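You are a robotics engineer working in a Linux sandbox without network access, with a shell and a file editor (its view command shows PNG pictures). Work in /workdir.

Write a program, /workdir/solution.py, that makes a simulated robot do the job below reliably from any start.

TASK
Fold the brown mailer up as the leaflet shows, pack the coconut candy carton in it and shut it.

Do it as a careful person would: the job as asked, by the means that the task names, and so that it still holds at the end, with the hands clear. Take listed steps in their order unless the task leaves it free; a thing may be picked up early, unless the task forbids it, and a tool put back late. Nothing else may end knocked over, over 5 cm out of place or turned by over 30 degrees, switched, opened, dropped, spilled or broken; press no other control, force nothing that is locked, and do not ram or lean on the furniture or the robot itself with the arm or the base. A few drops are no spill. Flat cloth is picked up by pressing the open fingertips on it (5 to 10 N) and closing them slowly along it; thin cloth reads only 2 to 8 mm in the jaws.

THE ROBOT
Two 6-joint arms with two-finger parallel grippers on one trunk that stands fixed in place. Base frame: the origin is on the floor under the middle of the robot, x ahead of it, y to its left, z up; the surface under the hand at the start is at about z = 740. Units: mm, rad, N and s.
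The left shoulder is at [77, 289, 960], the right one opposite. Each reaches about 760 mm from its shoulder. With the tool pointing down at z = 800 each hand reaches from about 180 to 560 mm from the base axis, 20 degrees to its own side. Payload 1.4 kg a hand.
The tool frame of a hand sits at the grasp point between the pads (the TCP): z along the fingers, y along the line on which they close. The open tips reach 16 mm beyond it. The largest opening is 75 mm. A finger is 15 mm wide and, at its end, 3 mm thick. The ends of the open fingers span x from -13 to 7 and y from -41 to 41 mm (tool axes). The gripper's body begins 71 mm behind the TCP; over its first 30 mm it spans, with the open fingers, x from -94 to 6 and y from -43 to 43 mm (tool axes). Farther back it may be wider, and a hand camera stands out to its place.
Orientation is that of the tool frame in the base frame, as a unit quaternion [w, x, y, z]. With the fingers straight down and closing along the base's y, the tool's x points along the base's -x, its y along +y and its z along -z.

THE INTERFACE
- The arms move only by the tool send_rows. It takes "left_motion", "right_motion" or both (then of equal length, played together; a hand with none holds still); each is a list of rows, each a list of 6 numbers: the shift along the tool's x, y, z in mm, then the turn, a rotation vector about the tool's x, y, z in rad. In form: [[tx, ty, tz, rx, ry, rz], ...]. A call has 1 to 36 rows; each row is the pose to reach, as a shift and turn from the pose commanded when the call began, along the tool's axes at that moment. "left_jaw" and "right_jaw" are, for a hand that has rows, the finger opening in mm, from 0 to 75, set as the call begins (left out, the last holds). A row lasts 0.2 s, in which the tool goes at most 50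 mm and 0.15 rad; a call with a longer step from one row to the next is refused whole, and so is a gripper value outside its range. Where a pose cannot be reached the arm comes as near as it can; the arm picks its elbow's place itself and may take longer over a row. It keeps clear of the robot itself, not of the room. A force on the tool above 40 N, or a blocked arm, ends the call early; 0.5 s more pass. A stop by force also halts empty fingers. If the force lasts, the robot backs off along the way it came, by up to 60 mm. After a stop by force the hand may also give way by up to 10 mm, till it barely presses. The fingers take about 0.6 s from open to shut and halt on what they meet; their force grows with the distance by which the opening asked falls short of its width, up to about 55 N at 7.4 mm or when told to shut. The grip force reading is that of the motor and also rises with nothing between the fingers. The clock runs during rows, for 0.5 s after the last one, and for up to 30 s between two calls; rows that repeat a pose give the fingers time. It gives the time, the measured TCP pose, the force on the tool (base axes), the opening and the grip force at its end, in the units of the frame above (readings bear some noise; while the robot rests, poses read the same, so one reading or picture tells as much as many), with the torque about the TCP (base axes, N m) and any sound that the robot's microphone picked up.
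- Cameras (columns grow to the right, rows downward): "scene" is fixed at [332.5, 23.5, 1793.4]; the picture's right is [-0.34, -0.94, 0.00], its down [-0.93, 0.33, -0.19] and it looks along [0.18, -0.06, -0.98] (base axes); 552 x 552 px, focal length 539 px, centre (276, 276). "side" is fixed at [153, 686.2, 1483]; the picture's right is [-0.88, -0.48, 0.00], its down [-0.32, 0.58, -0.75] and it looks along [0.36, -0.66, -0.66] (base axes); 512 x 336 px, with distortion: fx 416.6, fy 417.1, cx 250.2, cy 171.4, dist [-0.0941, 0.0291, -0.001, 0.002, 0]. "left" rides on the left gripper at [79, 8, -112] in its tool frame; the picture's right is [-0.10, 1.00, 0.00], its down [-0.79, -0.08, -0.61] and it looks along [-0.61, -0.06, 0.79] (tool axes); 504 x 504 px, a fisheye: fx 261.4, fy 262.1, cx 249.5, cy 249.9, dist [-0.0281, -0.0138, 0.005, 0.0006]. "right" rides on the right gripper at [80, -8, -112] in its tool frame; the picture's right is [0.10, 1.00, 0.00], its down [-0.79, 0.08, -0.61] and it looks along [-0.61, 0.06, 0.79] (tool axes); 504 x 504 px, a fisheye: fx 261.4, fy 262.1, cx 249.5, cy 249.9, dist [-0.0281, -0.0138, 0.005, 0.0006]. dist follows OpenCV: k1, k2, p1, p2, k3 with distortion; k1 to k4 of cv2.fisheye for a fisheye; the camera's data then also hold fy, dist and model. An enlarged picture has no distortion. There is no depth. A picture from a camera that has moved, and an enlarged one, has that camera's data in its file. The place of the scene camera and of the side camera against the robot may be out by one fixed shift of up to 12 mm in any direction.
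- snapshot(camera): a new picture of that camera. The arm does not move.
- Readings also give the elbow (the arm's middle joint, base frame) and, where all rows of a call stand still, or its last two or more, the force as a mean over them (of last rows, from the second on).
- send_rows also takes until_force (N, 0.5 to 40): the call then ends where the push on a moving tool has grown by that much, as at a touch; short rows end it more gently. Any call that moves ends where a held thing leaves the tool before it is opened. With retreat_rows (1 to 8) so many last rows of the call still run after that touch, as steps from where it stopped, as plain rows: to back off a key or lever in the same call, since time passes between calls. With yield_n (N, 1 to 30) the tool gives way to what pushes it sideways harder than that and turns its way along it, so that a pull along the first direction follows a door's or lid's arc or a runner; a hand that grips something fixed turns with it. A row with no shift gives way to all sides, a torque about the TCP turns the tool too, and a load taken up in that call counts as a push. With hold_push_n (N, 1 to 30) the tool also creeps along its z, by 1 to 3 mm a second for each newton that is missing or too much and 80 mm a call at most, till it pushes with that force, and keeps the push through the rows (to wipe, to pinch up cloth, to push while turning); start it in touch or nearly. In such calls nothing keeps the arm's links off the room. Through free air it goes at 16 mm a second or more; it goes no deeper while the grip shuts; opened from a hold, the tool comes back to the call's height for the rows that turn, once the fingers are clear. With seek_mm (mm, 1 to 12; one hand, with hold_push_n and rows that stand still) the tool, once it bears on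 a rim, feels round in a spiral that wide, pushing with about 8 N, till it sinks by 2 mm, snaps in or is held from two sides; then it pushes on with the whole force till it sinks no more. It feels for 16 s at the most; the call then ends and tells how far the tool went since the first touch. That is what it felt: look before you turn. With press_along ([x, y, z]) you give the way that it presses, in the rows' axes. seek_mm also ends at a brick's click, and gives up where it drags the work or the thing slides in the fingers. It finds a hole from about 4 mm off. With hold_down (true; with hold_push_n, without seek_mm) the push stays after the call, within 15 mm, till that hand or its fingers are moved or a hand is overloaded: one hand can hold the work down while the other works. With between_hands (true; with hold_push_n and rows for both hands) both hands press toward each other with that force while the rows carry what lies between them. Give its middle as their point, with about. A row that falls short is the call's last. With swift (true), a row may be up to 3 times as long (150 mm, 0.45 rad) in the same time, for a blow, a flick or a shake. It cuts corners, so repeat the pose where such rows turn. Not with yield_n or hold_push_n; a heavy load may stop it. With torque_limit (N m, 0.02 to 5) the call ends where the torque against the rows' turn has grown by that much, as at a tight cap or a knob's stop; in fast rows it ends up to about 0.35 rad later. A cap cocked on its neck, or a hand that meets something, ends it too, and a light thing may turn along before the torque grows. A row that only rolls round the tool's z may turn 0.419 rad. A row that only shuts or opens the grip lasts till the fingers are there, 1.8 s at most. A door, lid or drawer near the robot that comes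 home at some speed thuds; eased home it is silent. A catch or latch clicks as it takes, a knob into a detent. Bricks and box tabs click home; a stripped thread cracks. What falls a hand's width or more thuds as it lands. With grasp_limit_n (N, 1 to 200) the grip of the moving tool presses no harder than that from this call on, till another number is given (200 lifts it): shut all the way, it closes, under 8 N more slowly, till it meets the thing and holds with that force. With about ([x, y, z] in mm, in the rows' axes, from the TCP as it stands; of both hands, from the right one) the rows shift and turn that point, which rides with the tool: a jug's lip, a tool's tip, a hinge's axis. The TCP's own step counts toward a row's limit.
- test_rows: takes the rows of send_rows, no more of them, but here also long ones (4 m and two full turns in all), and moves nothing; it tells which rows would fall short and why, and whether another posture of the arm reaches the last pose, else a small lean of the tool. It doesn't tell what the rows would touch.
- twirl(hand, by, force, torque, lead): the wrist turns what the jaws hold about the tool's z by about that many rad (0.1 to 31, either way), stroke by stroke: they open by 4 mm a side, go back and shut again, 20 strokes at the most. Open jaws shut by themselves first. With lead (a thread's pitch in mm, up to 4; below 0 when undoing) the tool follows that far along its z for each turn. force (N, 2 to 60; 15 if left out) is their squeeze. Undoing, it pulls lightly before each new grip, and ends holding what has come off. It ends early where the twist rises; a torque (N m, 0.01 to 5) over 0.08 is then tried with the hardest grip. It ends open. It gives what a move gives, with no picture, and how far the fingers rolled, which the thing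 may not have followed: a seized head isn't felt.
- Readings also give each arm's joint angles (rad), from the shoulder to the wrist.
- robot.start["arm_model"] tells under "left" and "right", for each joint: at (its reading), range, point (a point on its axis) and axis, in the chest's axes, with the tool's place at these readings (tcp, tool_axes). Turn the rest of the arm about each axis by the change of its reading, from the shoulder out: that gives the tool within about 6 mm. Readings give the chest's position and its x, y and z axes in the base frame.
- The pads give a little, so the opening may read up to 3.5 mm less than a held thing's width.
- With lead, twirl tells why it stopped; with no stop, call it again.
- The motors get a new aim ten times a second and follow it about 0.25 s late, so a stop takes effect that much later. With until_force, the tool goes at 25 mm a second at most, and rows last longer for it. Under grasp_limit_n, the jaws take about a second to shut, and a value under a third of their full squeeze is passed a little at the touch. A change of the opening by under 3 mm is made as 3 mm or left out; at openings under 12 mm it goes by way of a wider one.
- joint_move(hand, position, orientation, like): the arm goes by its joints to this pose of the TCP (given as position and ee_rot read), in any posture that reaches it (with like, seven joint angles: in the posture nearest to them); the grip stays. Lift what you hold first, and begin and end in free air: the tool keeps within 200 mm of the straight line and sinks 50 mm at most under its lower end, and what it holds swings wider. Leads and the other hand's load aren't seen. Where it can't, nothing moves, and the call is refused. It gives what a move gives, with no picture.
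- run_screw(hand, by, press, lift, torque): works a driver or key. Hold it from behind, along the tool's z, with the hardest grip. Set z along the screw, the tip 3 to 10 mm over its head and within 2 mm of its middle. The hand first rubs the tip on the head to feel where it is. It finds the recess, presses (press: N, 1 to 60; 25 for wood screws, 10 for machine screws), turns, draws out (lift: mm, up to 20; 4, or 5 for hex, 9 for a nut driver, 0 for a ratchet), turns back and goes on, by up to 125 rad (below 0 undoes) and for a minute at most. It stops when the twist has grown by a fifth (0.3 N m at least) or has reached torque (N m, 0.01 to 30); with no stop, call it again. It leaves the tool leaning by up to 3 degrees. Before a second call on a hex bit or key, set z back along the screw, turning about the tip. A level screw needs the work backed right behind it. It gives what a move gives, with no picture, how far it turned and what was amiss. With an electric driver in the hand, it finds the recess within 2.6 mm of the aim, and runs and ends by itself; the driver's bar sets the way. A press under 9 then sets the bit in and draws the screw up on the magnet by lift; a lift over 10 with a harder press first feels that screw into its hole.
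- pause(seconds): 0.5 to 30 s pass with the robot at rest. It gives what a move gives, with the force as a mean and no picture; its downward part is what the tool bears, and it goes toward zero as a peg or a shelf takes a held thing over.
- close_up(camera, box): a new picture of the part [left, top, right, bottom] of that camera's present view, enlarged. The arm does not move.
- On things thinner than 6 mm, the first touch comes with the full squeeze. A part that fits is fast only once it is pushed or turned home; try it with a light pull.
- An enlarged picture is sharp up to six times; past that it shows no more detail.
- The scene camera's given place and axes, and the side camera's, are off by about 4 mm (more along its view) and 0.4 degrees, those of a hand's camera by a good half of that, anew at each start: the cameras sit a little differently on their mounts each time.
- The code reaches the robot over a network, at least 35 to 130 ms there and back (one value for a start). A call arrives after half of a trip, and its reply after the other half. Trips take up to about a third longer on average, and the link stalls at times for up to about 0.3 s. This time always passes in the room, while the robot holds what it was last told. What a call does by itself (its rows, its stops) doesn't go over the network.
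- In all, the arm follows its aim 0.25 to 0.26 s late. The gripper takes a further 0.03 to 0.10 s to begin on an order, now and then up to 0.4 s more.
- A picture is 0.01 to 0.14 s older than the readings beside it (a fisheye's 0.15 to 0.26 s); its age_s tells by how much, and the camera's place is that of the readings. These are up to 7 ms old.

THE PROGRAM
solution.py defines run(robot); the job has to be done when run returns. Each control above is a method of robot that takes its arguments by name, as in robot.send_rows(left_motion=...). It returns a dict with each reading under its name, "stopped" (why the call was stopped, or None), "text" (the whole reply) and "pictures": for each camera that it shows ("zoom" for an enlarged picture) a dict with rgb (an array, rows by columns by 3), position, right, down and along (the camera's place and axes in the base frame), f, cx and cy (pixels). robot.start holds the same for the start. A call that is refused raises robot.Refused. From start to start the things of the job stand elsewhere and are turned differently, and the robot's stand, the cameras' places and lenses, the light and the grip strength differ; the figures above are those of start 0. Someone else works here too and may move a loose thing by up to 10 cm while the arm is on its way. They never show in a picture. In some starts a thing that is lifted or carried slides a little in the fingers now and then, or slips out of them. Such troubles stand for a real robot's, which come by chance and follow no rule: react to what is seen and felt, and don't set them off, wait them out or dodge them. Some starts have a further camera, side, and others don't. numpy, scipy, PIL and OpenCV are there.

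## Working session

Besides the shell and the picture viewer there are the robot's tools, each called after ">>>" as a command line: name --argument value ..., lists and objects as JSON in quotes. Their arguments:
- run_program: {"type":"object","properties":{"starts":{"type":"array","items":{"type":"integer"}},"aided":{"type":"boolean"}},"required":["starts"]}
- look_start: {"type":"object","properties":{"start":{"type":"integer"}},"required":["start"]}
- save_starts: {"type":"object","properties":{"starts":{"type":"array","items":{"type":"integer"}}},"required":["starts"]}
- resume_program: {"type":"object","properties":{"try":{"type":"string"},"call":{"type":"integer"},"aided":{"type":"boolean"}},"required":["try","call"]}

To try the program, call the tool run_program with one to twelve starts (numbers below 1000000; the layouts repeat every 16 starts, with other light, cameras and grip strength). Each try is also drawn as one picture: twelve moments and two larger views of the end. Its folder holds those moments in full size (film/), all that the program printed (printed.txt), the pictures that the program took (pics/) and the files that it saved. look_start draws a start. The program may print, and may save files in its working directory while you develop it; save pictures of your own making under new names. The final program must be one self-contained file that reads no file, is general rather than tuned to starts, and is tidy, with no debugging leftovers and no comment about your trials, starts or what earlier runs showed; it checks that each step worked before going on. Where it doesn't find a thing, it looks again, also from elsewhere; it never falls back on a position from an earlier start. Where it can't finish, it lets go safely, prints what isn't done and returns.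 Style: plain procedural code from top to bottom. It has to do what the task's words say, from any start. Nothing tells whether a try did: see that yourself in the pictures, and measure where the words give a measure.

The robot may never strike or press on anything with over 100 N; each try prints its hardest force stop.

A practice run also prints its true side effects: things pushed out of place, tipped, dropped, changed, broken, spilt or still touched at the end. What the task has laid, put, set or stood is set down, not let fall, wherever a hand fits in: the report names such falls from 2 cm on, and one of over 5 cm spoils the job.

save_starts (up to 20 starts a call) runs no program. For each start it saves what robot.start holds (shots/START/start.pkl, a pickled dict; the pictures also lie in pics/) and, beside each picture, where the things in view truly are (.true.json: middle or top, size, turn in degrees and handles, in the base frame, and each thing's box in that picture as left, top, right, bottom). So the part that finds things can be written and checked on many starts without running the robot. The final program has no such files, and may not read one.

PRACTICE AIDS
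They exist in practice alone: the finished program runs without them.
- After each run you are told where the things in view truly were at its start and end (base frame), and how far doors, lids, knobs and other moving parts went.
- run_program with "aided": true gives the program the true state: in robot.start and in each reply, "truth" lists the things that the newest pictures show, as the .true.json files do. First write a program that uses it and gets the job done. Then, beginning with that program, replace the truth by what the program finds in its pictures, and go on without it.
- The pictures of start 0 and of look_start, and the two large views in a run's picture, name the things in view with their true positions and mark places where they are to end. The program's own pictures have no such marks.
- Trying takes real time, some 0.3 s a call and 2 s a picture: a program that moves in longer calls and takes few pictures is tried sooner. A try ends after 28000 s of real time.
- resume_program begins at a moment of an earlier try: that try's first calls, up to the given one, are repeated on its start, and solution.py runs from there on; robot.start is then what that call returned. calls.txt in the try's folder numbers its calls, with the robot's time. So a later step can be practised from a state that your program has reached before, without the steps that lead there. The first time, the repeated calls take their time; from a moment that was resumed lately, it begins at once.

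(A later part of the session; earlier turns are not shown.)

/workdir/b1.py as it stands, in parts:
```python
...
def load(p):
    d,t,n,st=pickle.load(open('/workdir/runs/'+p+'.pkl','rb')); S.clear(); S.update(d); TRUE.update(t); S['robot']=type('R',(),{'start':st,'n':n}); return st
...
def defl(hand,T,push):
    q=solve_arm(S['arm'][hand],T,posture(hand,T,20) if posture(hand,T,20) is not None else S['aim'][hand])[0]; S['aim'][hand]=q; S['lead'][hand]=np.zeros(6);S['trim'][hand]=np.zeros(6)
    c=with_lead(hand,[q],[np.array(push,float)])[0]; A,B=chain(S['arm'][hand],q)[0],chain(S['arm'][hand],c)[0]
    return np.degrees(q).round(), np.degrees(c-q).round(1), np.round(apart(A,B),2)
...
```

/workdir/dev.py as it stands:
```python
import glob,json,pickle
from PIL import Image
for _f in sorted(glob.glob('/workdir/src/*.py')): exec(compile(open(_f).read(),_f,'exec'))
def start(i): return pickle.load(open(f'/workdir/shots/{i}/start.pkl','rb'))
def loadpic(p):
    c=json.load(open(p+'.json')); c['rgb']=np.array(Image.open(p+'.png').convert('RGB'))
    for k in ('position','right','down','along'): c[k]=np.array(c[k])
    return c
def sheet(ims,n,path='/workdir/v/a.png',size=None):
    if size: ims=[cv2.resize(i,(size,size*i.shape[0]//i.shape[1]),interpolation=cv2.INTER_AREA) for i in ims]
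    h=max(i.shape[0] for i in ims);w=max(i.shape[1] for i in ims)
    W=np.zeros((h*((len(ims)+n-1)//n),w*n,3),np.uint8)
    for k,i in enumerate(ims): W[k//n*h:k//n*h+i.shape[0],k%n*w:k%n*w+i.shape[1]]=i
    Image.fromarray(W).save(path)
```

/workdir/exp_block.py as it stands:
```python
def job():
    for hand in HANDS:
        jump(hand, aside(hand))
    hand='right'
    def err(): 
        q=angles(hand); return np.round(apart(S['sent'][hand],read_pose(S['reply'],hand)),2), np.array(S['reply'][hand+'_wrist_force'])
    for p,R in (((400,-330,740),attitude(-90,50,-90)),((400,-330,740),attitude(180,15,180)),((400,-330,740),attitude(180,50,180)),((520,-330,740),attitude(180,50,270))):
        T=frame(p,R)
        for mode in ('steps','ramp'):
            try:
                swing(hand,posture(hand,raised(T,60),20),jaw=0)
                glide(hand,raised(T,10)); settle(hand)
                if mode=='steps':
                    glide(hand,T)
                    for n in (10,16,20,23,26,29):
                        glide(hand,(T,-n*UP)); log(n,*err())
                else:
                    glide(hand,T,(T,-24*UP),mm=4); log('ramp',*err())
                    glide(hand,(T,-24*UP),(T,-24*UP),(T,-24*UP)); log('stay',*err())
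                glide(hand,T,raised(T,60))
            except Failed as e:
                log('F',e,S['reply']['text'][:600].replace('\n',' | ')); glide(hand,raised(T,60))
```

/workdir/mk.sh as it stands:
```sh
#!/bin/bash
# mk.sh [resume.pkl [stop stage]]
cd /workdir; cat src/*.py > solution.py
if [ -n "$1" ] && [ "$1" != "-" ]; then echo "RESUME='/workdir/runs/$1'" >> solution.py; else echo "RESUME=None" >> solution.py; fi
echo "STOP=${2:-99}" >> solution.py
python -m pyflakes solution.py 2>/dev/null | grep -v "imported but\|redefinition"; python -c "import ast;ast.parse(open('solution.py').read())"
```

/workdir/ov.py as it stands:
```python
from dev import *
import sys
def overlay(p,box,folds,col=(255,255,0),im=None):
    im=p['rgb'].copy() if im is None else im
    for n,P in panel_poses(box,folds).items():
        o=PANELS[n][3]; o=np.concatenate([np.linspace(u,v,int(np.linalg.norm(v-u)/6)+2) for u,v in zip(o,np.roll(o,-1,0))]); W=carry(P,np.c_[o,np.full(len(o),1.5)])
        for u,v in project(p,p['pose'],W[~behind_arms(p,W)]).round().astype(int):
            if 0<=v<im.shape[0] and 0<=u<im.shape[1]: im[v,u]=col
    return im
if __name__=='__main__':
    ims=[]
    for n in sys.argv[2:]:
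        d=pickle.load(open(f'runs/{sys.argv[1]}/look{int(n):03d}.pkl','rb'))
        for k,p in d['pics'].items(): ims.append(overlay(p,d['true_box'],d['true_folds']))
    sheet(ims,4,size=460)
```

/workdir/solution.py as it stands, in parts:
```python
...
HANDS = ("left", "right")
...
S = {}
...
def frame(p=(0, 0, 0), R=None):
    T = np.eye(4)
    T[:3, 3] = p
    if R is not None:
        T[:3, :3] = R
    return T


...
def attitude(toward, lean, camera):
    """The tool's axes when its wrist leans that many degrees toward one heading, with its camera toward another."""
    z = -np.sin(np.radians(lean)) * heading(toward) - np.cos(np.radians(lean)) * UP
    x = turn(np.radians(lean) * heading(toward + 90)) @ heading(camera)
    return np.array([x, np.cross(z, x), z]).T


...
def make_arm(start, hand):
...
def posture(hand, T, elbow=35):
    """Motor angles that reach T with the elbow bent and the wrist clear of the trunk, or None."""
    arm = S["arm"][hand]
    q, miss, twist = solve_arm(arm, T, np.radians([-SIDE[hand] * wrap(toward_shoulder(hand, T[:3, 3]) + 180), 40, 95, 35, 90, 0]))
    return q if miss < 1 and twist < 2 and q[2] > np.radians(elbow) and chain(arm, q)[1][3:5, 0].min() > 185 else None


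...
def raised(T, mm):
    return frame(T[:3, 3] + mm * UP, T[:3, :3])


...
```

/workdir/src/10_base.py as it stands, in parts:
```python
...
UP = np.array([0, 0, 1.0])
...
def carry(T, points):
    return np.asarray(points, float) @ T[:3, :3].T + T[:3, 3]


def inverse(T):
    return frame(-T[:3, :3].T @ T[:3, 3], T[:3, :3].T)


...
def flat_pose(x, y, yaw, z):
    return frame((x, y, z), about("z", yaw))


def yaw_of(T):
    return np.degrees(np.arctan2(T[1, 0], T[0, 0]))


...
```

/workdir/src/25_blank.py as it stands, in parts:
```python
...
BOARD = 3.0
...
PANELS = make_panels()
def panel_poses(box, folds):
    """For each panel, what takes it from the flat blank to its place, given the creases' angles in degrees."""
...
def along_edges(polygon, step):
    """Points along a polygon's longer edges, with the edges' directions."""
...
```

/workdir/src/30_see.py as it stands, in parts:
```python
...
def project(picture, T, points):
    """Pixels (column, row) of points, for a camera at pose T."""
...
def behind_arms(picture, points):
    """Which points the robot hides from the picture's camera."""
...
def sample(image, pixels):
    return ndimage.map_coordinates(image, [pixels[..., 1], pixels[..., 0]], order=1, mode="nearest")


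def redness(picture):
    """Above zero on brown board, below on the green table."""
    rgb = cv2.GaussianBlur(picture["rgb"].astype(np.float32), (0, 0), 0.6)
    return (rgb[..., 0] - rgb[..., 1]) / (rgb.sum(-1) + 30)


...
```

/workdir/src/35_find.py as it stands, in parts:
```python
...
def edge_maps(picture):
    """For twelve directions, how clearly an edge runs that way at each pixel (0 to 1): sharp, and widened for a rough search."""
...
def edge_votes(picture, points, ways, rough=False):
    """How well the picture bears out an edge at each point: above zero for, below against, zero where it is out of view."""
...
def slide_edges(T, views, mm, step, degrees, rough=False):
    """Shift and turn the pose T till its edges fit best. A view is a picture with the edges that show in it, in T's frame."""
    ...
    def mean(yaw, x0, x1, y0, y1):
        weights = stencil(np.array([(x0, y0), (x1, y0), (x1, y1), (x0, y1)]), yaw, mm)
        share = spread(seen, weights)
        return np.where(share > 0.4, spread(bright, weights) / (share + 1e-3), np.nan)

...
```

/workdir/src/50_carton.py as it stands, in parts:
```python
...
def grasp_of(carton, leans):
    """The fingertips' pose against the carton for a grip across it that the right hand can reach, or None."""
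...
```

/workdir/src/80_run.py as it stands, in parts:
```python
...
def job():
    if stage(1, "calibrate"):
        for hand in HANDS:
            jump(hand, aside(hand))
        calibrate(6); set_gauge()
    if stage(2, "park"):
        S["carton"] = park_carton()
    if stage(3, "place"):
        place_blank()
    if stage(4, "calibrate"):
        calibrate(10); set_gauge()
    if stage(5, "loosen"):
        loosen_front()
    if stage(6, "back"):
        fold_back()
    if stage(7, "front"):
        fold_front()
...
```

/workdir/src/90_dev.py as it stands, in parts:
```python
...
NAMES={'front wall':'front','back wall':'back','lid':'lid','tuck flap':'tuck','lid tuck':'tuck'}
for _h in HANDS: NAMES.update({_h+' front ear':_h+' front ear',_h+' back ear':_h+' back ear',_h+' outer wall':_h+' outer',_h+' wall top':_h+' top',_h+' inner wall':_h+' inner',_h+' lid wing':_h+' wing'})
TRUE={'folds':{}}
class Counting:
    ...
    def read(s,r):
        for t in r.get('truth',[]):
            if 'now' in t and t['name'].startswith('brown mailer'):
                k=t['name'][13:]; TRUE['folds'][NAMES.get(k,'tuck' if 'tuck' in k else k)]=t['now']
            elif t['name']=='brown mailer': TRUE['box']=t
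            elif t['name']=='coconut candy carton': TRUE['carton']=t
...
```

>>> run_program --starts '[7]' --aided true

```text
start 7: the program crashed; ended at 2 s after 2 calls; force stops 0; side effects: none; picture: runs/052_start7/film.png
truly, at the start (base frame, mm): brown mailer middle [473.0, 204.0, 741.0], turned -88.0 degrees; coconut candy carton middle [409.0, -76.0, 756.0], turned -88.0 degrees; brown mailer inside top [477.0, 204.0, 743.0], turned -88.0 degrees; brown mailer front wall middle [386.0, 200.0, 741.0], turned to 0.0 degrees (shut 90.0, open 0.0); brown mailer left front ear middle [382.0, 316.0, 741.0], turned to -0.0 degrees (shut 90.0, open 0.0); brown mailer right front ear middle [392.0, 84.0, 741.0], turned to -0.0 degrees (shut 90.0, open 0.0); brown mailer left outer wall middle [468.0, 326.0, 741.0], turned to -0.0 degrees (shut 90.0, open 0.0); brown mailer left wall top middle [467.0, 359.0, 741.0], turned to 0.0 degrees (shut 90.0, open 0.0); brown mailer left inner wall middle [466.0, 390.0, 741.0], turned to 0.0 degrees (shut 90.0, open 0.0); brown mailer right outer wall middle [478.0, 82.0, 741.0], turned to -0.0 degrees (shut 90.0, open 0.0); cross pin middle [611.0, -354.0, 754.0], turned -90.0 degrees; cross pin middle [611.0, -318.0, 754.0], turned -90.0 degrees; brown mailer back wall middle [562.0, 208.0, 741.0], turned to -0.0 degrees (shut 90.0, open 0.0); brown mailer right wall top middle [480.0, 49.0, 741.0], turned to 0.0 degrees (shut 90.0, open 0.0); brown mailer left back ear middle [555.0, 323.0, 741.0], turned to 0.0 degrees (shut 90.0, open 0.0); cross pin middle [611.0, -282.0, 754.0], turned -90.0 degrees
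truly, at the end (base frame, mm): brown mailer middle [473.0, 204.0, 741.0], turned -88.0 degrees; coconut candy carton middle [409.0, -76.0, 756.0], turned -88.0 degrees; brown mailer inside top [477.0, 204.0, 743.0], turned -88.0 degrees; brown mailer left front ear middle [382.0, 316.0, 741.0], turned to -0.0 degrees (shut 90.0, open 0.0); brown mailer left inner wall middle [466.0, 390.0, 741.0], turned to 0.0 degrees (shut 90.0, open 0.0); brown mailer left wall top middle [467.0, 359.0, 741.0], turned to 0.0 degrees (shut 90.0, open 0.0); brown mailer left outer wall middle [468.0, 326.0, 741.0], turned to -0.0 degrees (shut 90.0, open 0.0); brown mailer front wall middle [386.0, 200.0, 741.0], turned to 0.0 degrees (shut 90.0, open 0.0); brown mailer left back ear middle [555.0, 323.0, 741.0], turned to 0.0 degrees (shut 90.0, open 0.0); cross pin middle [611.0, -354.0, 754.0], turned -90.0 degrees; cross pin middle [611.0, -318.0, 754.0], turned -90.0 degrees; brown mailer right front ear middle [392.0, 84.0, 741.0], turned to -0.0 degrees (shut 90.0, open 0.0); cross pin middle [611.0, -282.0, 754.0], turned -90.0 degrees; brown mailer back wall middle [562.0, 208.0, 741.0], turned to -0.0 degrees (shut 90.0, open 0.0); cross pin middle [611.0, -246.0, 754.0], turned -90.0 degrees; pin rest middle [610.0, -300.0, 749.0], turned -90.0 degrees
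truly, parts that move: brown mailer front wall turns from 90 (shut) to 0 (open) degrees: 0 at the start, 0 to 0 on the way, 0 at the end; brown mailer left front ear turns from 90 (shut) to 0 (open) degrees: -0 at the start, -0 to -0 on the way, -0 at the end; brown mailer right front ear turns from 90 (shut) to 0 (open) degrees: -0 at the start, -0 to -0 on the way, -0 at the end; brown mailer left outer wall turns from 90 (shut) to 0 (open) degrees: -0 at the start, -0 to -0 on the way, -0 at the end; brown mailer left wall top turns from 90 (shut) to 0 (open) degrees: 0 at the start, 0 to 0 on the way, 0 at the end; brown mailer left inner wall turns from 90 (shut) to 0 (open) degrees: 0 at the start, 0 to 0 on the way, 0 at the end; brown mailer right outer wall turns from 90 (shut) to 0 (open) degrees: -0 at the start, -0 to -0 on the way, -0 at the end; brown mailer back wall turns from 90 (shut) to 0 (open) degrees: -0 at the start, -0 to -0 on the way, -0 at the end
Traceback (most recent call last):
  File "solution.py", line 1556, in run
    job()
    ~~~^^
  File "solution.py", line 1639, in job
    swing(hand,posture(hand,raised(T,60),20),jaw=0)
    ~~~~~^^^^^^^^^^^^^^^^^^^^^^^^^^^^^^^^^^^^^^^^^^
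  File "solution.py", line 294, in swing
    count = int(np.abs(q - S["aim"][hand]).max() / 0.11) + 1
                       ~~^~~~~~~~~~~~~~~~
TypeError: unsupported operand type(s) for -: 'NoneType' and 'float'
```

```bash
cd /workdir && python - <<'EOF'
from dev import *
st=start(7); S['arm']={h:make_arm(st,h) for h in HANDS}
for p,R in (((430,-200,740),attitude(-90,50,-90)),((400,-330,740),attitude(180,15,180)),((470,-330,740),attitude(180,50,180)),((500,-330,740),attitude(180,50,270))):
    print([None if q is None else np.degrees(q).round() for q in (posture('right',raised(frame(p,R),z),20) for z in (0,60))])
EOF
sed -i 's/((400,-330,740),attitude(-90,50,-90)),((400,-330,740),attitude(180,15,180)),((400,-330,740),attitude(180,50,180)),((520,-330,740),attitude(180,50,270))/((430,-200,740),attitude(-90,50,-90)),((400,-330,740),attitude(180,15,180)),((470,-330,740),attitude(180,50,180)),((500,-330,740),attitude(180,50,270))/' exp_block.py; ./mk.sh; cat exp_block.py >> solution.py
```

```text
[array([ -2.,  44., 108.,  31.,  40., -93.]), array([ -2.,  35., 106.,  41.,  40., -93.])]
[array([ -5.,  30., 123.,  12.,  89.,  -5.]), array([ -5.,  21., 119.,  25.,  89.,  -5.])]
[array([ -6.,  34., 142., -46.,  86.,  -4.]), array([ -6.,  19., 142., -30.,  86.,  -4.])]
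[array([  3.,  43., 141., -54.,  92., -88.]), array([  3.,  27., 142., -40.,  92., -88.])]
```

>>> run_program --starts '[7]'

```text
start 7: the program ran to its end; ended at 93 s after 78 calls; force stops 0; side effects: none; picture: runs/053_start7/film.png
truly, at the start (base frame, mm): brown mailer middle [473.0, 204.0, 741.0], turned -88.0 degrees; coconut candy carton middle [409.0, -76.0, 756.0], turned -88.0 degrees; brown mailer inside top [477.0, 204.0, 743.0], turned -88.0 degrees; brown mailer front wall middle [386.0, 200.0, 741.0], turned to 0.0 degrees (shut 90.0, open 0.0); brown mailer left front ear middle [382.0, 316.0, 741.0], turned to -0.0 degrees (shut 90.0, open 0.0); brown mailer right front ear middle [392.0, 84.0, 741.0], turned to -0.0 degrees (shut 90.0, open 0.0); brown mailer left outer wall middle [468.0, 326.0, 741.0], turned to -0.0 degrees (shut 90.0, open 0.0); brown mailer left wall top middle [467.0, 359.0, 741.0], turned to 0.0 degrees (shut 90.0, open 0.0); brown mailer left inner wall middle [466.0, 390.0, 741.0], turned to 0.0 degrees (shut 90.0, open 0.0); brown mailer right outer wall middle [478.0, 82.0, 741.0], turned to -0.0 degrees (shut 90.0, open 0.0); cross pin middle [611.0, -354.0, 754.0], turned -90.0 degrees; cross pin middle [611.0, -318.0, 754.0], turned -90.0 degrees; brown mailer back wall middle [562.0, 208.0, 741.0], turned to -0.0 degrees (shut 90.0, open 0.0); brown mailer right wall top middle [480.0, 49.0, 741.0], turned to 0.0 degrees (shut 90.0, open 0.0); brown mailer left back ear middle [555.0, 323.0, 741.0], turned to 0.0 degrees (shut 90.0, open 0.0); cross pin middle [611.0, -282.0, 754.0], turned -90.0 degrees
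truly, at the end (base frame, mm): brown mailer middle [473.0, 204.0, 741.0], turned -88.0 degrees; coconut candy carton middle [409.0, -76.0, 756.0], turned -88.0 degrees; brown mailer inside top [477.0, 204.0, 743.0], turned -88.0 degrees; cross pin middle [611.0, -318.0, 754.0], turned -90.0 degrees; cross pin middle [611.0, -354.0, 754.0], turned -90.0 degrees; cross pin middle [611.0, -282.0, 754.0], turned -90.0 degrees; pin rest middle [610.0, -300.0, 749.0], turned -90.0 degrees; cross pin middle [611.0, -246.0, 754.0], turned -90.0 degrees; press spindle middle [715.0, -345.0, 788.0], turned 0.0 degrees; wooden plunger middle [720.0, -255.0, 775.0], turned 0.0 degrees; cross beam middle [715.0, -430.0, 756.0], turned 0.0 degrees; brown mailer left front ear middle [382.0, 316.0, 741.0], turned to -0.0 degrees (shut 90.0, open 0.0); pine upright middle [770.0, -345.0, 831.0], turned -90.0 degrees; upright holder middle [770.0, -345.0, 754.0], turned -90.0 degrees; brown mailer left inner wall middle [466.0, 390.0, 741.0], turned to 0.0 degrees (shut 90.0, open 0.0); brown mailer left wall top middle [467.0, 359.0, 741.0], turned to 0.0 degrees (shut 90.0, open 0.0)
truly, parts that move: brown mailer front wall turns from 90 (shut) to 0 (open) degrees: 0 at the start, 0 to 0 on the way, 0 at the end; brown mailer left front ear turns from 90 (shut) to 0 (open) degrees: -0 at the start, -0 to -0 on the way, -0 at the end; brown mailer right front ear turns from 90 (shut) to 0 (open) degrees: -0 at the start, -0 to -0 on the way, -0 at the end; brown mailer left outer wall turns from 90 (shut) to 0 (open) degrees: -0 at the start, -0 to -0 on the way, -0 at the end; brown mailer left wall top turns from 90 (shut) to 0 (open) degrees: 0 at the start, 0 to 0 on the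 way, 0 at the end; brown mailer left inner wall turns from 90 (shut) to 0 (open) degrees: 0 at the start, 0 to 0 on the way, 0 at the end; brown mailer right outer wall turns from 90 (shut) to 0 (open) degrees: -0 at the start, -0 to -0 on the way, -0 at the end; brown mailer back wall turns from 90 (shut) to 0 (open) degrees: -0 at the start, -0 to -0 on the way, -0 at the end
```

```bash
cd /workdir && cat runs/053_start7/log.txt | cut -c1-700
```

```text
10 [42.6  0.1] [-2.1 -1.6 15.3]
16 [59.6  0.2] [-3.8 -1.3 19.3]
20 [70.8  0.2] [-0.6 -2.4 23.1]
23 [79.5  0.2] [-1.2 -1.9 24.9]
26 [85.9  0.3] [-0.8 -0.7 28.1]
29 [93.8  0.3] [-2.3 -1.3 30.3]
ramp [82.2  0.2] [ 0.6 -0.8 25.7]
stay [82.1  0.2] [ 0.6 -0.8 27.2]
10 [32.2  0.1] [ 1.9 -0.7 11. ]
16 [46.9  0.1] [ 1.6 -0.8 15.3]
20 [55.9  0.2] [ 0.9 -1.3 21.5]
23 [62.7  0.2] [-0.1 -0.4 23.2]
26 [71.1  0.2] [-0.5 -1.2 25.4]
29 [77.8  0.2] [ 0.4 -1.2 26.8]
ramp [64.4  0.2] [ 0.9 -0.3 22. ]
stay [64.3  0.2] [ 0.2 -0.4 24. ]
10 [65.6  0.2] [0.  0.7 8.4]
16 [101.5   0.3] [ 0.3  0.6 13.3]
F a move ended early: stopped in row 1 (right hand): the arm was blocked (hand on something outside); the commanded pose is now the measured one time: 62.6 | left_position: [266.0, 400.9, 965.1] | left_ee_rot: [0.031, -0.003, 0.999, 0.002] | left_wrist_force: [0.1, 0.8, 0.0] | left_wrist_torque: [0.02, 0.01, 0.02] | left_finger_gap: 74.9 | left_grip_force: 0.0 | left_joint angles: [-0.396, -0.063, 0.0, 1.936, 1.21, 1.55, -0.391] | left_elbow: [62.9, 301.1, 1223.0] | right_position: [453.7, -329.8, 747.5] | right_ee_rot: [0.415, 0.001, 0.91, 0.005] | right_wrist_force: [-1.2, -0.4, 2.5] | right_wrist_torque: [0.0, -0.07, 0.03] | right_finger_gap: 0.0 | right_grip_force: 44.6 | right_joint ang
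F a move ended early: stopped in row 8 (right hand): the arm was blocked (hand on something outside); the commanded pose is now the measured one time: 70.8 | left_position: [265.9, 401.0, 965.1] | left_ee_rot: [0.031, -0.004, 1.0, 0.002] | left_wrist_force: [0.4, -0.2, -0.1] | left_wrist_torque: [0.0, 0.01, 0.0] | left_finger_gap: 74.9 | left_grip_force: 0.0 | left_joint angles: [-0.398, -0.063, 0.0, 1.936, 1.21, 1.55, -0.391] | left_elbow: [62.9, 301.1, 1223.0] | right_position: [453.6, -329.2, 747.5] | right_ee_rot: [0.412, -0.003, 0.911, -0.002] | right_wrist_force: [-1.2, 1.1, 2.9] | right_wrist_torque: [0.0, -0.03, -0.01] | right_finger_gap: 0.0 | right_grip_force: 44.7 | right_joint an
10 [60.   0.2] [-1.1 -0.3 11. ]
16 [99.8  0.3] [-3.2 -0.1 18.4]
F a move ended early: stopped in row 1 (right hand): the arm was blocked (hand on something outside); the commanded pose is now the measured one time: 83.2 | left_position: [265.9, 401.0, 965.1] | left_ee_rot: [0.031, -0.004, 1.0, 0.002] | left_wrist_force: [0.7, -0.4, -0.3] | left_wrist_torque: [0.02, 0.0, 0.0] | left_finger_gap: 74.9 | left_grip_force: 0.1 | left_joint angles: [-0.398, -0.063, 0.0, 1.936, 1.21, 1.55, -0.391] | left_elbow: [62.9, 301.1, 1223.0] | right_position: [480.8, -330.2, 742.0] | right_ee_rot: [-0.286, 0.645, -0.645, 0.293] | right_wrist_force: [0.8, -0.6, 0.9] | right_wrist_torque: [0.04, 0.02, -0.02] | right_finger_gap: 0.0 | right_grip_force: 44.7 | right_joint an
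F a move ended early: stopped in row 11 (right hand): the arm was blocked (hand on something outside); the commanded pose is now the measured one time: 92.0 | left_position: [265.9, 401.0, 965.1] | left_ee_rot: [0.031, -0.004, 1.0, 0.002] | left_wrist_force: [0.7, -0.2, 0.2] | left_wrist_torque: [0.01, 0.01, 0.0] | left_finger_gap: 74.9 | left_grip_force: 0.2 | left_joint angles: [-0.398, -0.063, 0.0, 1.936, 1.21, 1.55, -0.391] | left_elbow: [62.9, 301.1, 1223.0] | right_position: [482.2, -330.7, 741.7] | right_ee_rot: [0.291, -0.646, 0.647, -0.282] | right_wrist_force: [-1.1, -0.3, 1.8] | right_wrist_torque: [-0.01, 0.0, -0.04] | right_finger_gap: 0.0 | right_grip_force: 44.7 | right_joint 
end 78 93.0 None {}
```

```bash
cd /workdir && python - <<'EOF'
from b1 import *
st=start(7); S.update(arm={h:make_arm(st,h) for h in HANDS},aim={},lead={},trim={},push={})
for p,R,ns in (((430,-200,740),attitude(-90,50,-90),(29,)),((400,-330,740),attitude(180,15,180),(29,)),((470,-330,740),attitude(180,50,180),(16,18,20)),((500,-330,740),attitude(180,50,270),(16,18,20))):
    for n in ns: print(n,defl('right',frame(p,R),-n*UP))
EOF
```

```text
29 (array([ -2.,  44., 108.,  31.,  40., -93.]), array([ 0. ,  7.1,  3.3, -1. , 18.5,  0. ]), array([102.2,   0.4]))
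29 (array([ -5.,  30., 123.,  12.,  89.,  -5.]), array([0. , 6.5, 3.8, 3.9, 0.1, 0. ]), array([83. ,  0.2]))
16 (array([ -6.,  34., 142., -46.,  86.,  -4.]), array([ 0. ,  4.3,  2.7, 15.3,  0.7,  0. ]), array([116.4,   0.4]))
18 (array([ -6.,  34., 142., -46.,  86.,  -4.]), array([ 0. ,  4.9,  3. , 17.3,  0.7,  0. ]), array([130.8,   0.4]))
20 (array([ -6.,  34., 142., -46.,  86.,  -4.]), array([ 0. ,  5.4,  3.4, 19.2,  0.8,  0. ]), array([145. ,   0.5]))
16 (array([  3.,  43., 141., -54.,  92., -88.]), array([ 0. ,  4.6,  2.6, 17.8, -3. ,  3.1]), array([131.5,   0.4]))
18 (array([  3.,  43., 141., -54.,  92., -88.]), array([ 0. ,  5.2,  3. , 20. , -3.3,  3.5]), array([147.8,   0.5]))
20 (array([  3.,  43., 141., -54.,  92., -88.]), array([ 0. ,  5.8,  3.3, 22.2, -3.7,  3.9]), array([164. ,   0.6]))
```

```bash
cd /workdir
grep -h "HEARD\|^pinch \|^seated" runs/051_start{1,6}/log.txt runs/050_start0/log.txt; sed -n '/## park/,/## place/p' runs/051_start4/log.txt; 
cat > src/37_mailer.py <<'EOF'


# ---------------------------------------------------------------- finding the partly folded mailer

NAMES = list(PANELS)
SWEEP = {"front": (0, 100), "back": (0, 100), "lid": (-25, 95), "tuck": (0, 115), "ear": (-30, 110), "outer": (0, 92),
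         "top": (0, 100), "inner": (0, 110), "wing": (0, 115)}


def make_chart():
    """A map of the flat blank, one cell a millimetre, that holds each cell's panel number, or -1."""
    chart = np.full((600, 600), -1, np.float32)
    for k, name in enumerate(NAMES):
        cv2.fillPoly(chart, [np.round((PANELS[name][3][:, ::-1] + 300) * 16).astype(np.int32)], k, shift=4)
    return chart.astype(int)


CHART = make_chart()


def panel_at(points):
    i, j = np.moveaxis(np.clip(np.round(points[..., :2]) + 300, 0, 599).astype(int), -1, 0)
    return CHART[i, j]


def make_marks():
    """Points along the panels' edges, as rows of panel number, point, direction and whether the edge is its crease."""
    marks = []
    for k, (parent, corner, out, outline) in enumerate(PANELS.values()):
        points, ways = along_edges(outline, 6)
        beyond = panel_at(points + 1.4 * ways[:, ::-1] * (1, -1))
        for p, way, other in zip(points, ways, beyond):
            if other < 0 or PANELS[NAMES[other]][0] != NAMES[k]:
                marks.append((k, *p, BOARD / 2, *way, 0, parent is not None and abs((p - corner) @ out) < 0.5))
    return np.array(marks)


def make_faces():
    """Points well inside the panels, as rows of panel number and point."""
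    grid = np.mgrid[-204:205:12, -108:280:12, :1].reshape(3, -1).T + BOARD / 2 * UP
    inner = cv2.erode((CHART >= 0).astype(np.uint8), np.ones((9, 9)))[tuple((grid[:, :2] + 300).astype(int).T)] > 0
    return np.c_[panel_at(grid), grid][inner]


MARKS, FACES = make_marks(), make_faces()


def posed(poses, rows):
    T = poses[rows[:, 0].astype(int)]
    return np.einsum("nij,nj->ni", T[:, :3, :3], rows[:, 1:4]) + T[:, :3, 3]


def pose_stack(box, folds):
    return np.array(list(panel_poses(box, folds).values()))


def shown_marks(picture, poses, folds):
    """The marks that the picture should show, with their places and directions."""
    bent = np.array([abs(folds.get(name, 0)) > 25 for name in NAMES])
    marks = MARKS[(MARKS[:, 7] == 0) | bent[MARKS[:, 0].astype(int)]]
    points, eye = posed(poses, marks), picture["pose"][:3, 3]
    eyes = np.einsum("kji,kj->ki", poses[:, :3, :3], eye - poses[:, :3, 3])[:, None]
    rays = (points - eye) @ poses[:, :3, :3]
    share = (BOARD / 2 - eyes[..., 2]) / (rays[..., 2] + 1e-9)
    hit = panel_at(eyes + share[..., None] * rays) == np.arange(len(NAMES))[:, None]
    covered = (hit & (share > 0) & (share < 1 - 2.5 / np.linalg.norm(points - eye, axis=1))).any(0)
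    shown = ~covered & ~behind_arms(picture, points)
    marks = marks[shown]
    return marks, points[shown], np.einsum("nij,nj->ni", poses[marks[:, 0].astype(int), :3, :3], marks[:, 4:7])


def mailer_score(pictures, box, folds, rough=False):
    """How well the pictures show this mailer: its edges count for it, table that shows through its faces against it."""
    poses, score, count = pose_stack(box, folds), 0, 1
    for picture in pictures:
        _, points, ways = shown_marks(picture, poses, folds)
        green = sample(picture["green"], project(picture, picture["pose"], posed(poses, FACES)))
        score, count = score + edge_votes(picture, points, ways, rough).sum() - 0.5 * green.sum(), count + len(points)
    return score, score / count


def slide_mailer(pictures, box, folds, mm, step, degrees):
    poses, views = pose_stack(box, folds), []
    for picture in pictures:
        _, points, ways = shown_marks(picture, poses, folds)
        views.append((picture, carry(inverse(box), points[::2]), ways[::2] @ box[:3, :3]))
    return slide_edges(box, views, mm, step, degrees, True)[0]


def scan_crease(pictures, box, folds, name):
    low, high = SWEEP[name.split()[-1]]
    options = [dict(folds, **{name: a}) for a in np.arange(low, high + 1, 2.5)]
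    return max(options, key=lambda f: mailer_score(pictures, box, f, True)[0] - 3 * min(1, abs(f[name] - folds[name]) / 20))


def refine_mailer(pictures, box, folds, names):
    """Draw the model's edges onto the nearest edges of the pictures."""
    def model(x):
        return box @ flat_pose(x[0], x[1], x[2] / 2, 0), dict(folds, **{n: folds[n] + a for n, a in zip(names, x[3:])})

    x = np.zeros(3 + len(names))
    for reach in (6, 4, 2.5):
        poses, targets, steps = pose_stack(*model(x)), [], np.arange(-reach, reach + 0.1, 0.5)
        for picture in pictures:
            marks, points, ways = shown_marks(picture, poses, model(x)[1])
            pixels = project(picture, picture["pose"], points)
            way = project(picture, picture["pose"], points + ways) - pixels
            normal = way[:, ::-1] * (-1, 1) / (np.linalg.norm(way, axis=1)[:, None] + 1e-9)
            spots = pixels[:, None] + normal[:, None] * steps[:, None]
            k = np.round(np.arctan2(way[:, 1], way[:, 0]) * 12 / np.pi) % 12 + np.zeros((len(steps), 1))
            clear = ndimage.map_coordinates(edge_maps(picture)[0], [k.T, spots[..., 1], spots[..., 0]], order=1)
            best = (clear - 0.15 * (steps / reach) ** 2).argmax(1)
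            weight = np.clip(clear.max(1) - 0.2, 0, 0.4) * 2.5 * np.minimum(1, 2 * np.linalg.norm(way, axis=1))
            targets.append((picture, marks, pixels + normal * steps[best, None], normal * weight[:, None]))

        def misses(v):
            poses = pose_stack(*model(v))
            return np.concatenate([np.sum((project(p, p["pose"], posed(poses, marks)) - seen) * normal, 1)
                                   for p, marks, seen, normal in targets] + [0.15 * v])

        x = least_squares(misses, x, loss="cauchy", f_scale=reach / 3, max_nfev=5).x
    return model(x)


def fit_mailer(pictures, box, folds, worked, loose, wide=False):
    """The mailer's pose and creases from a guess of them; the worked creases may be anywhere, the loose ones a little off."""
    for picture in pictures:
        picture["green"] = ((redness(picture) < -0.05) & (picture["rgb"].max(-1) > 45)).astype(np.float32)
    if wide:
        box = slide_mailer(pictures, box, folds, 120, 5, range(-30, 31, 5))
    for mm, step, degrees in ((21, 3, range(-8, 9, 2)), (6, 2, range(-2, 3))):
        box = slide_mailer(pictures, box, folds, mm, step, degrees)
        for name in worked:
            folds = scan_crease(pictures, box, folds, name)
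        box, folds = refine_mailer(pictures, box, folds, loose)
    return box, folds, mailer_score(pictures, box, folds)[1]
EOF
sed -i 's/^NAMES={/TNAMES={/; s/^for _h in HANDS: NAMES.update/for _h in HANDS: TNAMES.update/; s/\[NAMES.get(k/[TNAMES.get(k/' src/90_dev.py
cat > m1.py <<'EOF'
from dev import *
import sys,time
from ov import overlay
def short(k): return k.replace('right ','R').replace('left ','L').replace('front ear','fe').replace('back ear','be')
def one(f,verbose=True):
    d=pickle.load(open(f,'rb')); pics=[p for p in d['pics'].values() if p is not None]
    tf={**d['folds'],**d['true_folds']}
    worked=[n for n in NAMES[1:] if abs(tf[n]-d['folds'][n])>10]
    locked=[h for h in HANDS if tf[h+' inner']>75]
    folds=dict(d['folds'])
    for h in locked: folds.update({h+' outer':89.5,h+' top':93.6,h+' inner':85.7,h+' front ear':89.5,h+' back ear':89.5})
    fixed=[n for n in NAMES for h in locked if n.startswith(h) and 'wing' not in n]
    worked=[n for n in worked if n not in fixed]
    loose=[n for n in NAMES[1:] if n not in fixed and (n in worked or abs(folds[n])>2 or n in('front','back','lid'))]
    t=time.time(); box,fo,sc=fit_mailer(pics,d['box'],folds,worked,loose); t=time.time()-t
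    e=inverse(d['true_box'])@box; e0=inverse(d['true_box'])@d['box']
    s='%s %-13s pred %3.0f err %4.1f %4.1f %4.1f sc %.2f t%.1f '%(f[5:].replace('_start','_').replace('/look',' ')[:-4],d['names'][-2][:13] if len(d['names'])>1 else '',np.linalg.norm(e0[:2,3]),e[0,3],e[1,3],yaw_of(e),sc,t)+' '.join('%s%s %.0f/%.0f'%('*'*(n in worked),short(n),fo[n],tf[n]) for n in loose if n in worked or abs(fo[n]-tf[n])>3)
    return d,pics,box,fo,s,e
if __name__=='__main__':
    for f in sorted(glob.glob('runs/%s/look*.pkl'%sys.argv[1])):
        if 'place_blank' in pickle.load(open(f,'rb'))['names']: continue
        print(one(f)[4],flush=True)
EOF
python m1.py 051_start10
```

```text
   HEARD 523 ['heard: click, click']
pinch 11.1 28.8 r 88,-7,8.6 F4,-1,24 Rfe=90 Rtop=82 Rinner=98 445,3,741 -89
seated r 82,-6,54.0 F-1,1,19 Rtop=95 Rinner=84 445,3,741 -88
   HEARD 571 ['heard: click, click']
pinch 10.4 31.4 l -88,-6,4.8 F-4,-1,23 Ltop=84 Linner=96 442,0,741 -90
seated l -81,-9,53.4 F-1,-2,22 Ltop=95 Linner=85 443,-1,741 -90
   HEARD 483 ['heard: click, click']
pinch 11.5 31.0 r 91,-4,16.6 F3,-2,27 Rinner=100 Rtop=80 433,10,741 -89
seated r 82,-1,53.9 F1,1,20 Rinner=85 Rtop=95 lid=0 Rwing=-1 433,10,741 -88
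   HEARD 533 ['heard: click, click']
pinch 11.2 30.8 l -89,-3,16.4 F-4,-2,28 Ltop=80 Linner=100 433,-2,741 -91
seated l -82,-5,53.7 F-1,0,21 Ltop=95 Lwing=-1 Linner=85 433,-2,742 -91
pinch 5.0 30.5 r 92,-19,1.8 F4,0,22 front=91 back=83 
seated r 88,-5,39.2 F-0,4,17 Rfe=89 
   HEARD 551 ['heard: click, click']
pinch 11.0 33.9 l -89,-3,16.6 F-3,-2,27 Ltop=81 Linner=100 440,-6,741 -91
seated l -82,-3,52.2 F-0,2,18 Ltop=95 Linner=86 Lwing=-1 lid=0 440,-6,741 -92
## park
carton score 1.79 0.42
carton score 1.41 0.47
carton [ 566.  -198.   740.7] [ 564.8 -201.5  756.7]
gripped 56.1 r 26,-240,11.8 F7,-2,-0  486,28,741 13
carton score 1.44 0.42
carton [ 563.  -199.   740.7] [ 564.8 -201.5  756.7]
gripped 56.4 r 24,-243,12.3 F10,-1,-0  
carton score 1.44 0.43
carton [ 562.  -198.   740.7] [ 562.8 -201.6  756.7]
gripped 57.4 r 24,-242,12.9 F-3,1,3  
carton score 1.42 0.42
carton [ 563.  -199.   740.7] [ 563.8 -201.6  756.7]
gripped 51.2 r 28,-242,16.0 F-10,2,1  
== s2 call 112 t 165
## place
051_10 211 loosen_front  pred   0 err -0.1  0.0  0.0 sc 0.37 t0.4 
051_10 219 loosen_front  pred   0 err -0.1 -0.0  0.0 sc 0.37 t0.4 
051_10 233 loosen_front  pred   0 err -0.2  0.1  0.0 sc 0.38 t0.3 
051_10 245 loosen_front  pred   0 err -0.1  0.7  0.0 sc 0.33 t0.5 *front 30/29
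051_10 265 fold_back     pred   2 err  0.1  0.7  0.0 sc 0.34 t0.3 front 18/22 back 1/6 lid 10/5
051_10 275 fold_back     pred   0 err  0.1 -0.2 -0.0 sc 0.36 t0.5 *back 62/60
051_10 292 fold_back     pred   0 err  0.1  0.1 -1.0 sc 0.34 t0.6 *back 85/84
051_10 299 fold_front    pred   0 err -0.5  0.2 -1.0 sc 0.35 t0.4 
051_10 309 fold_front    pred   0 err -0.3  0.2  0.0 sc 0.35 t0.4 
051_10 328 fold_front    pred   0 err -1.2 -0.4 -0.1 sc 0.29 t1.2 *front 85/86 *Lfe -7/-12 Lbe -5/-8 *Rfe -11/-12
051_10 342 hold_with     pred   1 err  1.0 -1.6  0.5 sc 0.28 t0.4 back 72/76 lid 17/-0 Lbe -3/-8 Rbe -1/-8
051_10 355 fold_ears     pred   1 err -0.1 -0.9 -0.1 sc 0.32 t0.7 *Rbe 90/88
051_10 368 fold_ears     pred   0 err -0.3 -0.5 -0.0 sc 0.31 t0.7 *Rfe 93/90
051_10 375 hold_with     pred   2 err -0.3  0.3 -0.9 sc 0.31 t0.5 
051_10 390 hold_with     pred   1 err -0.4 -0.0 -0.2 sc 0.34 t0.4 
051_10 403 fold_ears     pred   0 err  0.6  0.4 -0.3 sc 0.33 t0.7 *Lbe 89/87 Rbe 84/88
051_10 414 fold_ears     pred   1 err  0.3  0.6  0.0 sc 0.32 t0.7 *Lfe 95/93
051_10 428 stand_side    pred   0 err  0.3  0.3 -0.4 sc 0.32 t0.6 Lfe 97/93 *Louter 50/49 Rfe 86/90 Rbe 84/88
051_10 435 hold_with     pred   0 err  0.5 -0.2 -0.0 sc 0.31 t0.4 Lfe 98/93 Rfe 87/84
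051_10 450 hold_with     pred   4 err  0.5  0.2 -0.5 sc 0.31 t0.4 Lbe 80/87
051_10 466 stand_side    pred   4 err -0.3 -0.6 -0.1 sc 0.30 t0.6 Lbe 79/87 Rfe 86/90 Rbe 92/88 *Router 50/49
051_10 474 lock_side     pred   0 err -0.1 -0.3 -0.4 sc 0.33 t0.7 *back 87/85 Lfe 90/93 Rfe 86/90 Rbe 85/88
051_10 490 lock_side     pred   1 err  0.2 -1.1  0.0 sc 0.33 t0.4 Lbe 93/87
051_10 501 lock_side     pred   1 err  0.3 -0.5 -0.6 sc 0.34 t0.4 Lfe 88/93
051_10 508 hold_with     pred   9 err -1.1  0.1 -1.0 sc 0.32 t0.4 Lfe 93/86 Lbe 90/87
051_10 525 hold_with     pred   3 err -0.1  0.2 -0.4 sc 0.34 t0.4 Lfe 93/87
051_10 541 lock_side     pred   1 err -0.5 -1.1 -0.7 sc 0.34 t0.4 
051_10 552 lock_side     pred   0 err  0.4  0.4 -0.2 sc 0.35 t0.4 
051_10 558 inspect       pred   5 err  0.9 -0.6 -0.3 sc 0.34 t0.4 
051_10 573 pack_carton   pred   0 err -0.3 -0.4 -0.4 sc 0.32 t0.4 
051_10 589 inspect       pred   6 err  0.9 -0.5 -0.5 sc 0.32 t0.4 front 92/89
051_10 605 hold_with     pred   4 err -0.0 -0.9 -0.2 sc 0.35 t0.4 front 95/90
051_10 625 inspect       pred   1 err  0.2 -1.2  0.1 sc 0.31 t0.6 front 95/91 lid -6/-9 *tuck 89/86
051_10 634 set_wing      pred   1 err  0.1 -1.5  0.2 sc 0.35 t0.4 front 95/91 tuck 92/86
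051_10 649 set_wing      pred   3 err  0.0 -0.4 -0.5 sc 0.36 t0.7 front 95/91 tuck 90/86 *Rwing 99/99
051_10 656 set_wing      pred   0 err -0.2 -0.0 -0.5 sc 0.35 t0.4 front 94/91 lid -4/-8
051_10 671 set_wing      pred   1 err  0.8 -0.8  0.2 sc 0.37 t0.4 front 93/90
051_10 686 set_wing      pred   8 err  0.9 -1.2  0.3 sc 0.30 t1.0 front 81/90 *lid 5/4 tuck 77/83 *Lwing 28/28
051_10 694 set_wing      pred   4 err -0.5  1.6  0.5 sc 0.34 t0.4 tuck 77/83 Rwing 103/99
051_10 709 set_wing      pred   3 err  0.8 -0.0 -0.2 sc 0.34 t0.4 front 95/91 Rwing 100/97
051_10 717 set_wing      pred   5 err -0.3  1.8  0.9 sc 0.33 t0.4 Rwing 100/97
051_10 730 set_wing      pred   4 err  0.2  1.0 -0.2 sc 0.34 t0.4 Rwing 101/98
```

```bash
cd /workdir && (python m1.py 051_start1 > /tmp/a1.txt & python m1.py 051_start6 > /tmp/a6.txt; python m1.py 050_start0 > /tmp/a0.txt; wait); cat > flt.py <<'EOF'
import sys,re
import numpy as np
E=[]
for l in sys.stdin:
    m=re.search(r'err +(\S+) +(\S+) +(\S+) sc (\S+)',l); e=[float(v) for v in m.groups()]; E.append(e)
    bad=max(abs(e[0]),abs(e[1]))>2 or abs(e[2])>1.2 or e[3]<0.26
    for n,a,b in re.findall(r'(\S+) (-?\d+)/(-?\d+)',l): bad|=abs(int(a)-int(b))>(4 if n[0]=='*' else 8)
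    if bad: print(l,end='')
print(len(E),np.mean(E,0).round(2),np.std(E,0).round(2))
EOF
cat /tmp/a1.txt /tmp/a6.txt /tmp/a0.txt | python flt.py
python - <<'EOF'
from b1 import *
load('051_start4/s1'); r=grasp_of(flat_pose(566,-198,-117,740.7),(0,15,30,40,48)); print(r[0],r[1],yaw_of(r[2]))
EOF
```

```text
051_1 355 fold_front    pred   0 err -1.6 -0.3 -0.1 sc 0.27 t1.1 *front 83/86 *Lfe -2/-11 *Rfe -5/-11
051_1 371 hold_with     pred   4 err  0.9 -1.5  0.1 sc 0.25 t0.5 back 67/75 lid 21/-0 Lbe 0/-8 Rbe 0/-8
051_1 480 hold_with     pred   1 err  0.5 -1.1 -0.2 sc 0.31 t0.5 Lbe 79/89 Rfe 85/82 Rbe 91/88
051_1 492 stand_side    pred   0 err  0.6 -1.1  0.0 sc 0.31 t0.7 Lbe 80/89 Louter 52/49 *Rfe 98/96 Rbe 92/88
051_1 506 stand_side    pred   3 err -0.6 -1.4 -0.4 sc 0.29 t0.7 Lbe 79/89 *Router 51/49
051_1 546 hold_with     pred   1 err  0.2 -1.1 -0.0 sc 0.31 t0.4 Lfe 99/86
051_1 563 hold_with     pred   0 err  0.7 -0.6  0.1 sc 0.35 t0.5 Lfe 96/86
051_1 647 hold_with     pred   3 err  0.4 -2.1  0.1 sc 0.34 t0.4 front 94/90
051_1 675 set_wing      pred   2 err  1.2 -2.1  0.2 sc 0.33 t0.4 front 94/90
051_6 605 hold_with     pred   1 err  0.6 -2.1 -0.5 sc 0.36 t0.4 lid -5/-1
051_6 632 set_wing      pred   1 err  0.6 -2.2  0.2 sc 0.36 t0.4 
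050_0 316 fold_front    pred   0 err  1.2  0.3  0.1 sc 0.34 t0.4 back 86/83 lid -3/1 Lbe 3/-7 Rbe -0/-7
050_0 506 lock_side     pred   1 err -1.1 -0.4  0.7 sc 0.31 t0.8 Lfe 102/90 *Rfe 84/89
050_0 534 hold_with     pred   2 err -1.2 -0.3  0.3 sc 0.33 t0.5 Lbe 95/90 Rfe 98/89
050_0 558 lock_side     pred   1 err -1.2 -0.8  0.3 sc 0.32 t0.5 Rfe 101/89 Rbe 91/86
050_0 568 lock_side     pred   1 err -0.6 -0.6  0.7 sc 0.33 t0.5 Rfe 98/89 Rtop 30/27
050_0 676 hold_with     pred   2 err  0.2 -0.7  0.5 sc 0.35 t0.5 Rfe 62/88 Rbe 81/86 Rwing 86/80
131 [ 0.01 -0.59  0.14  0.34] [0.78 0.7  0.44 0.02]
180 0 -168.0
```

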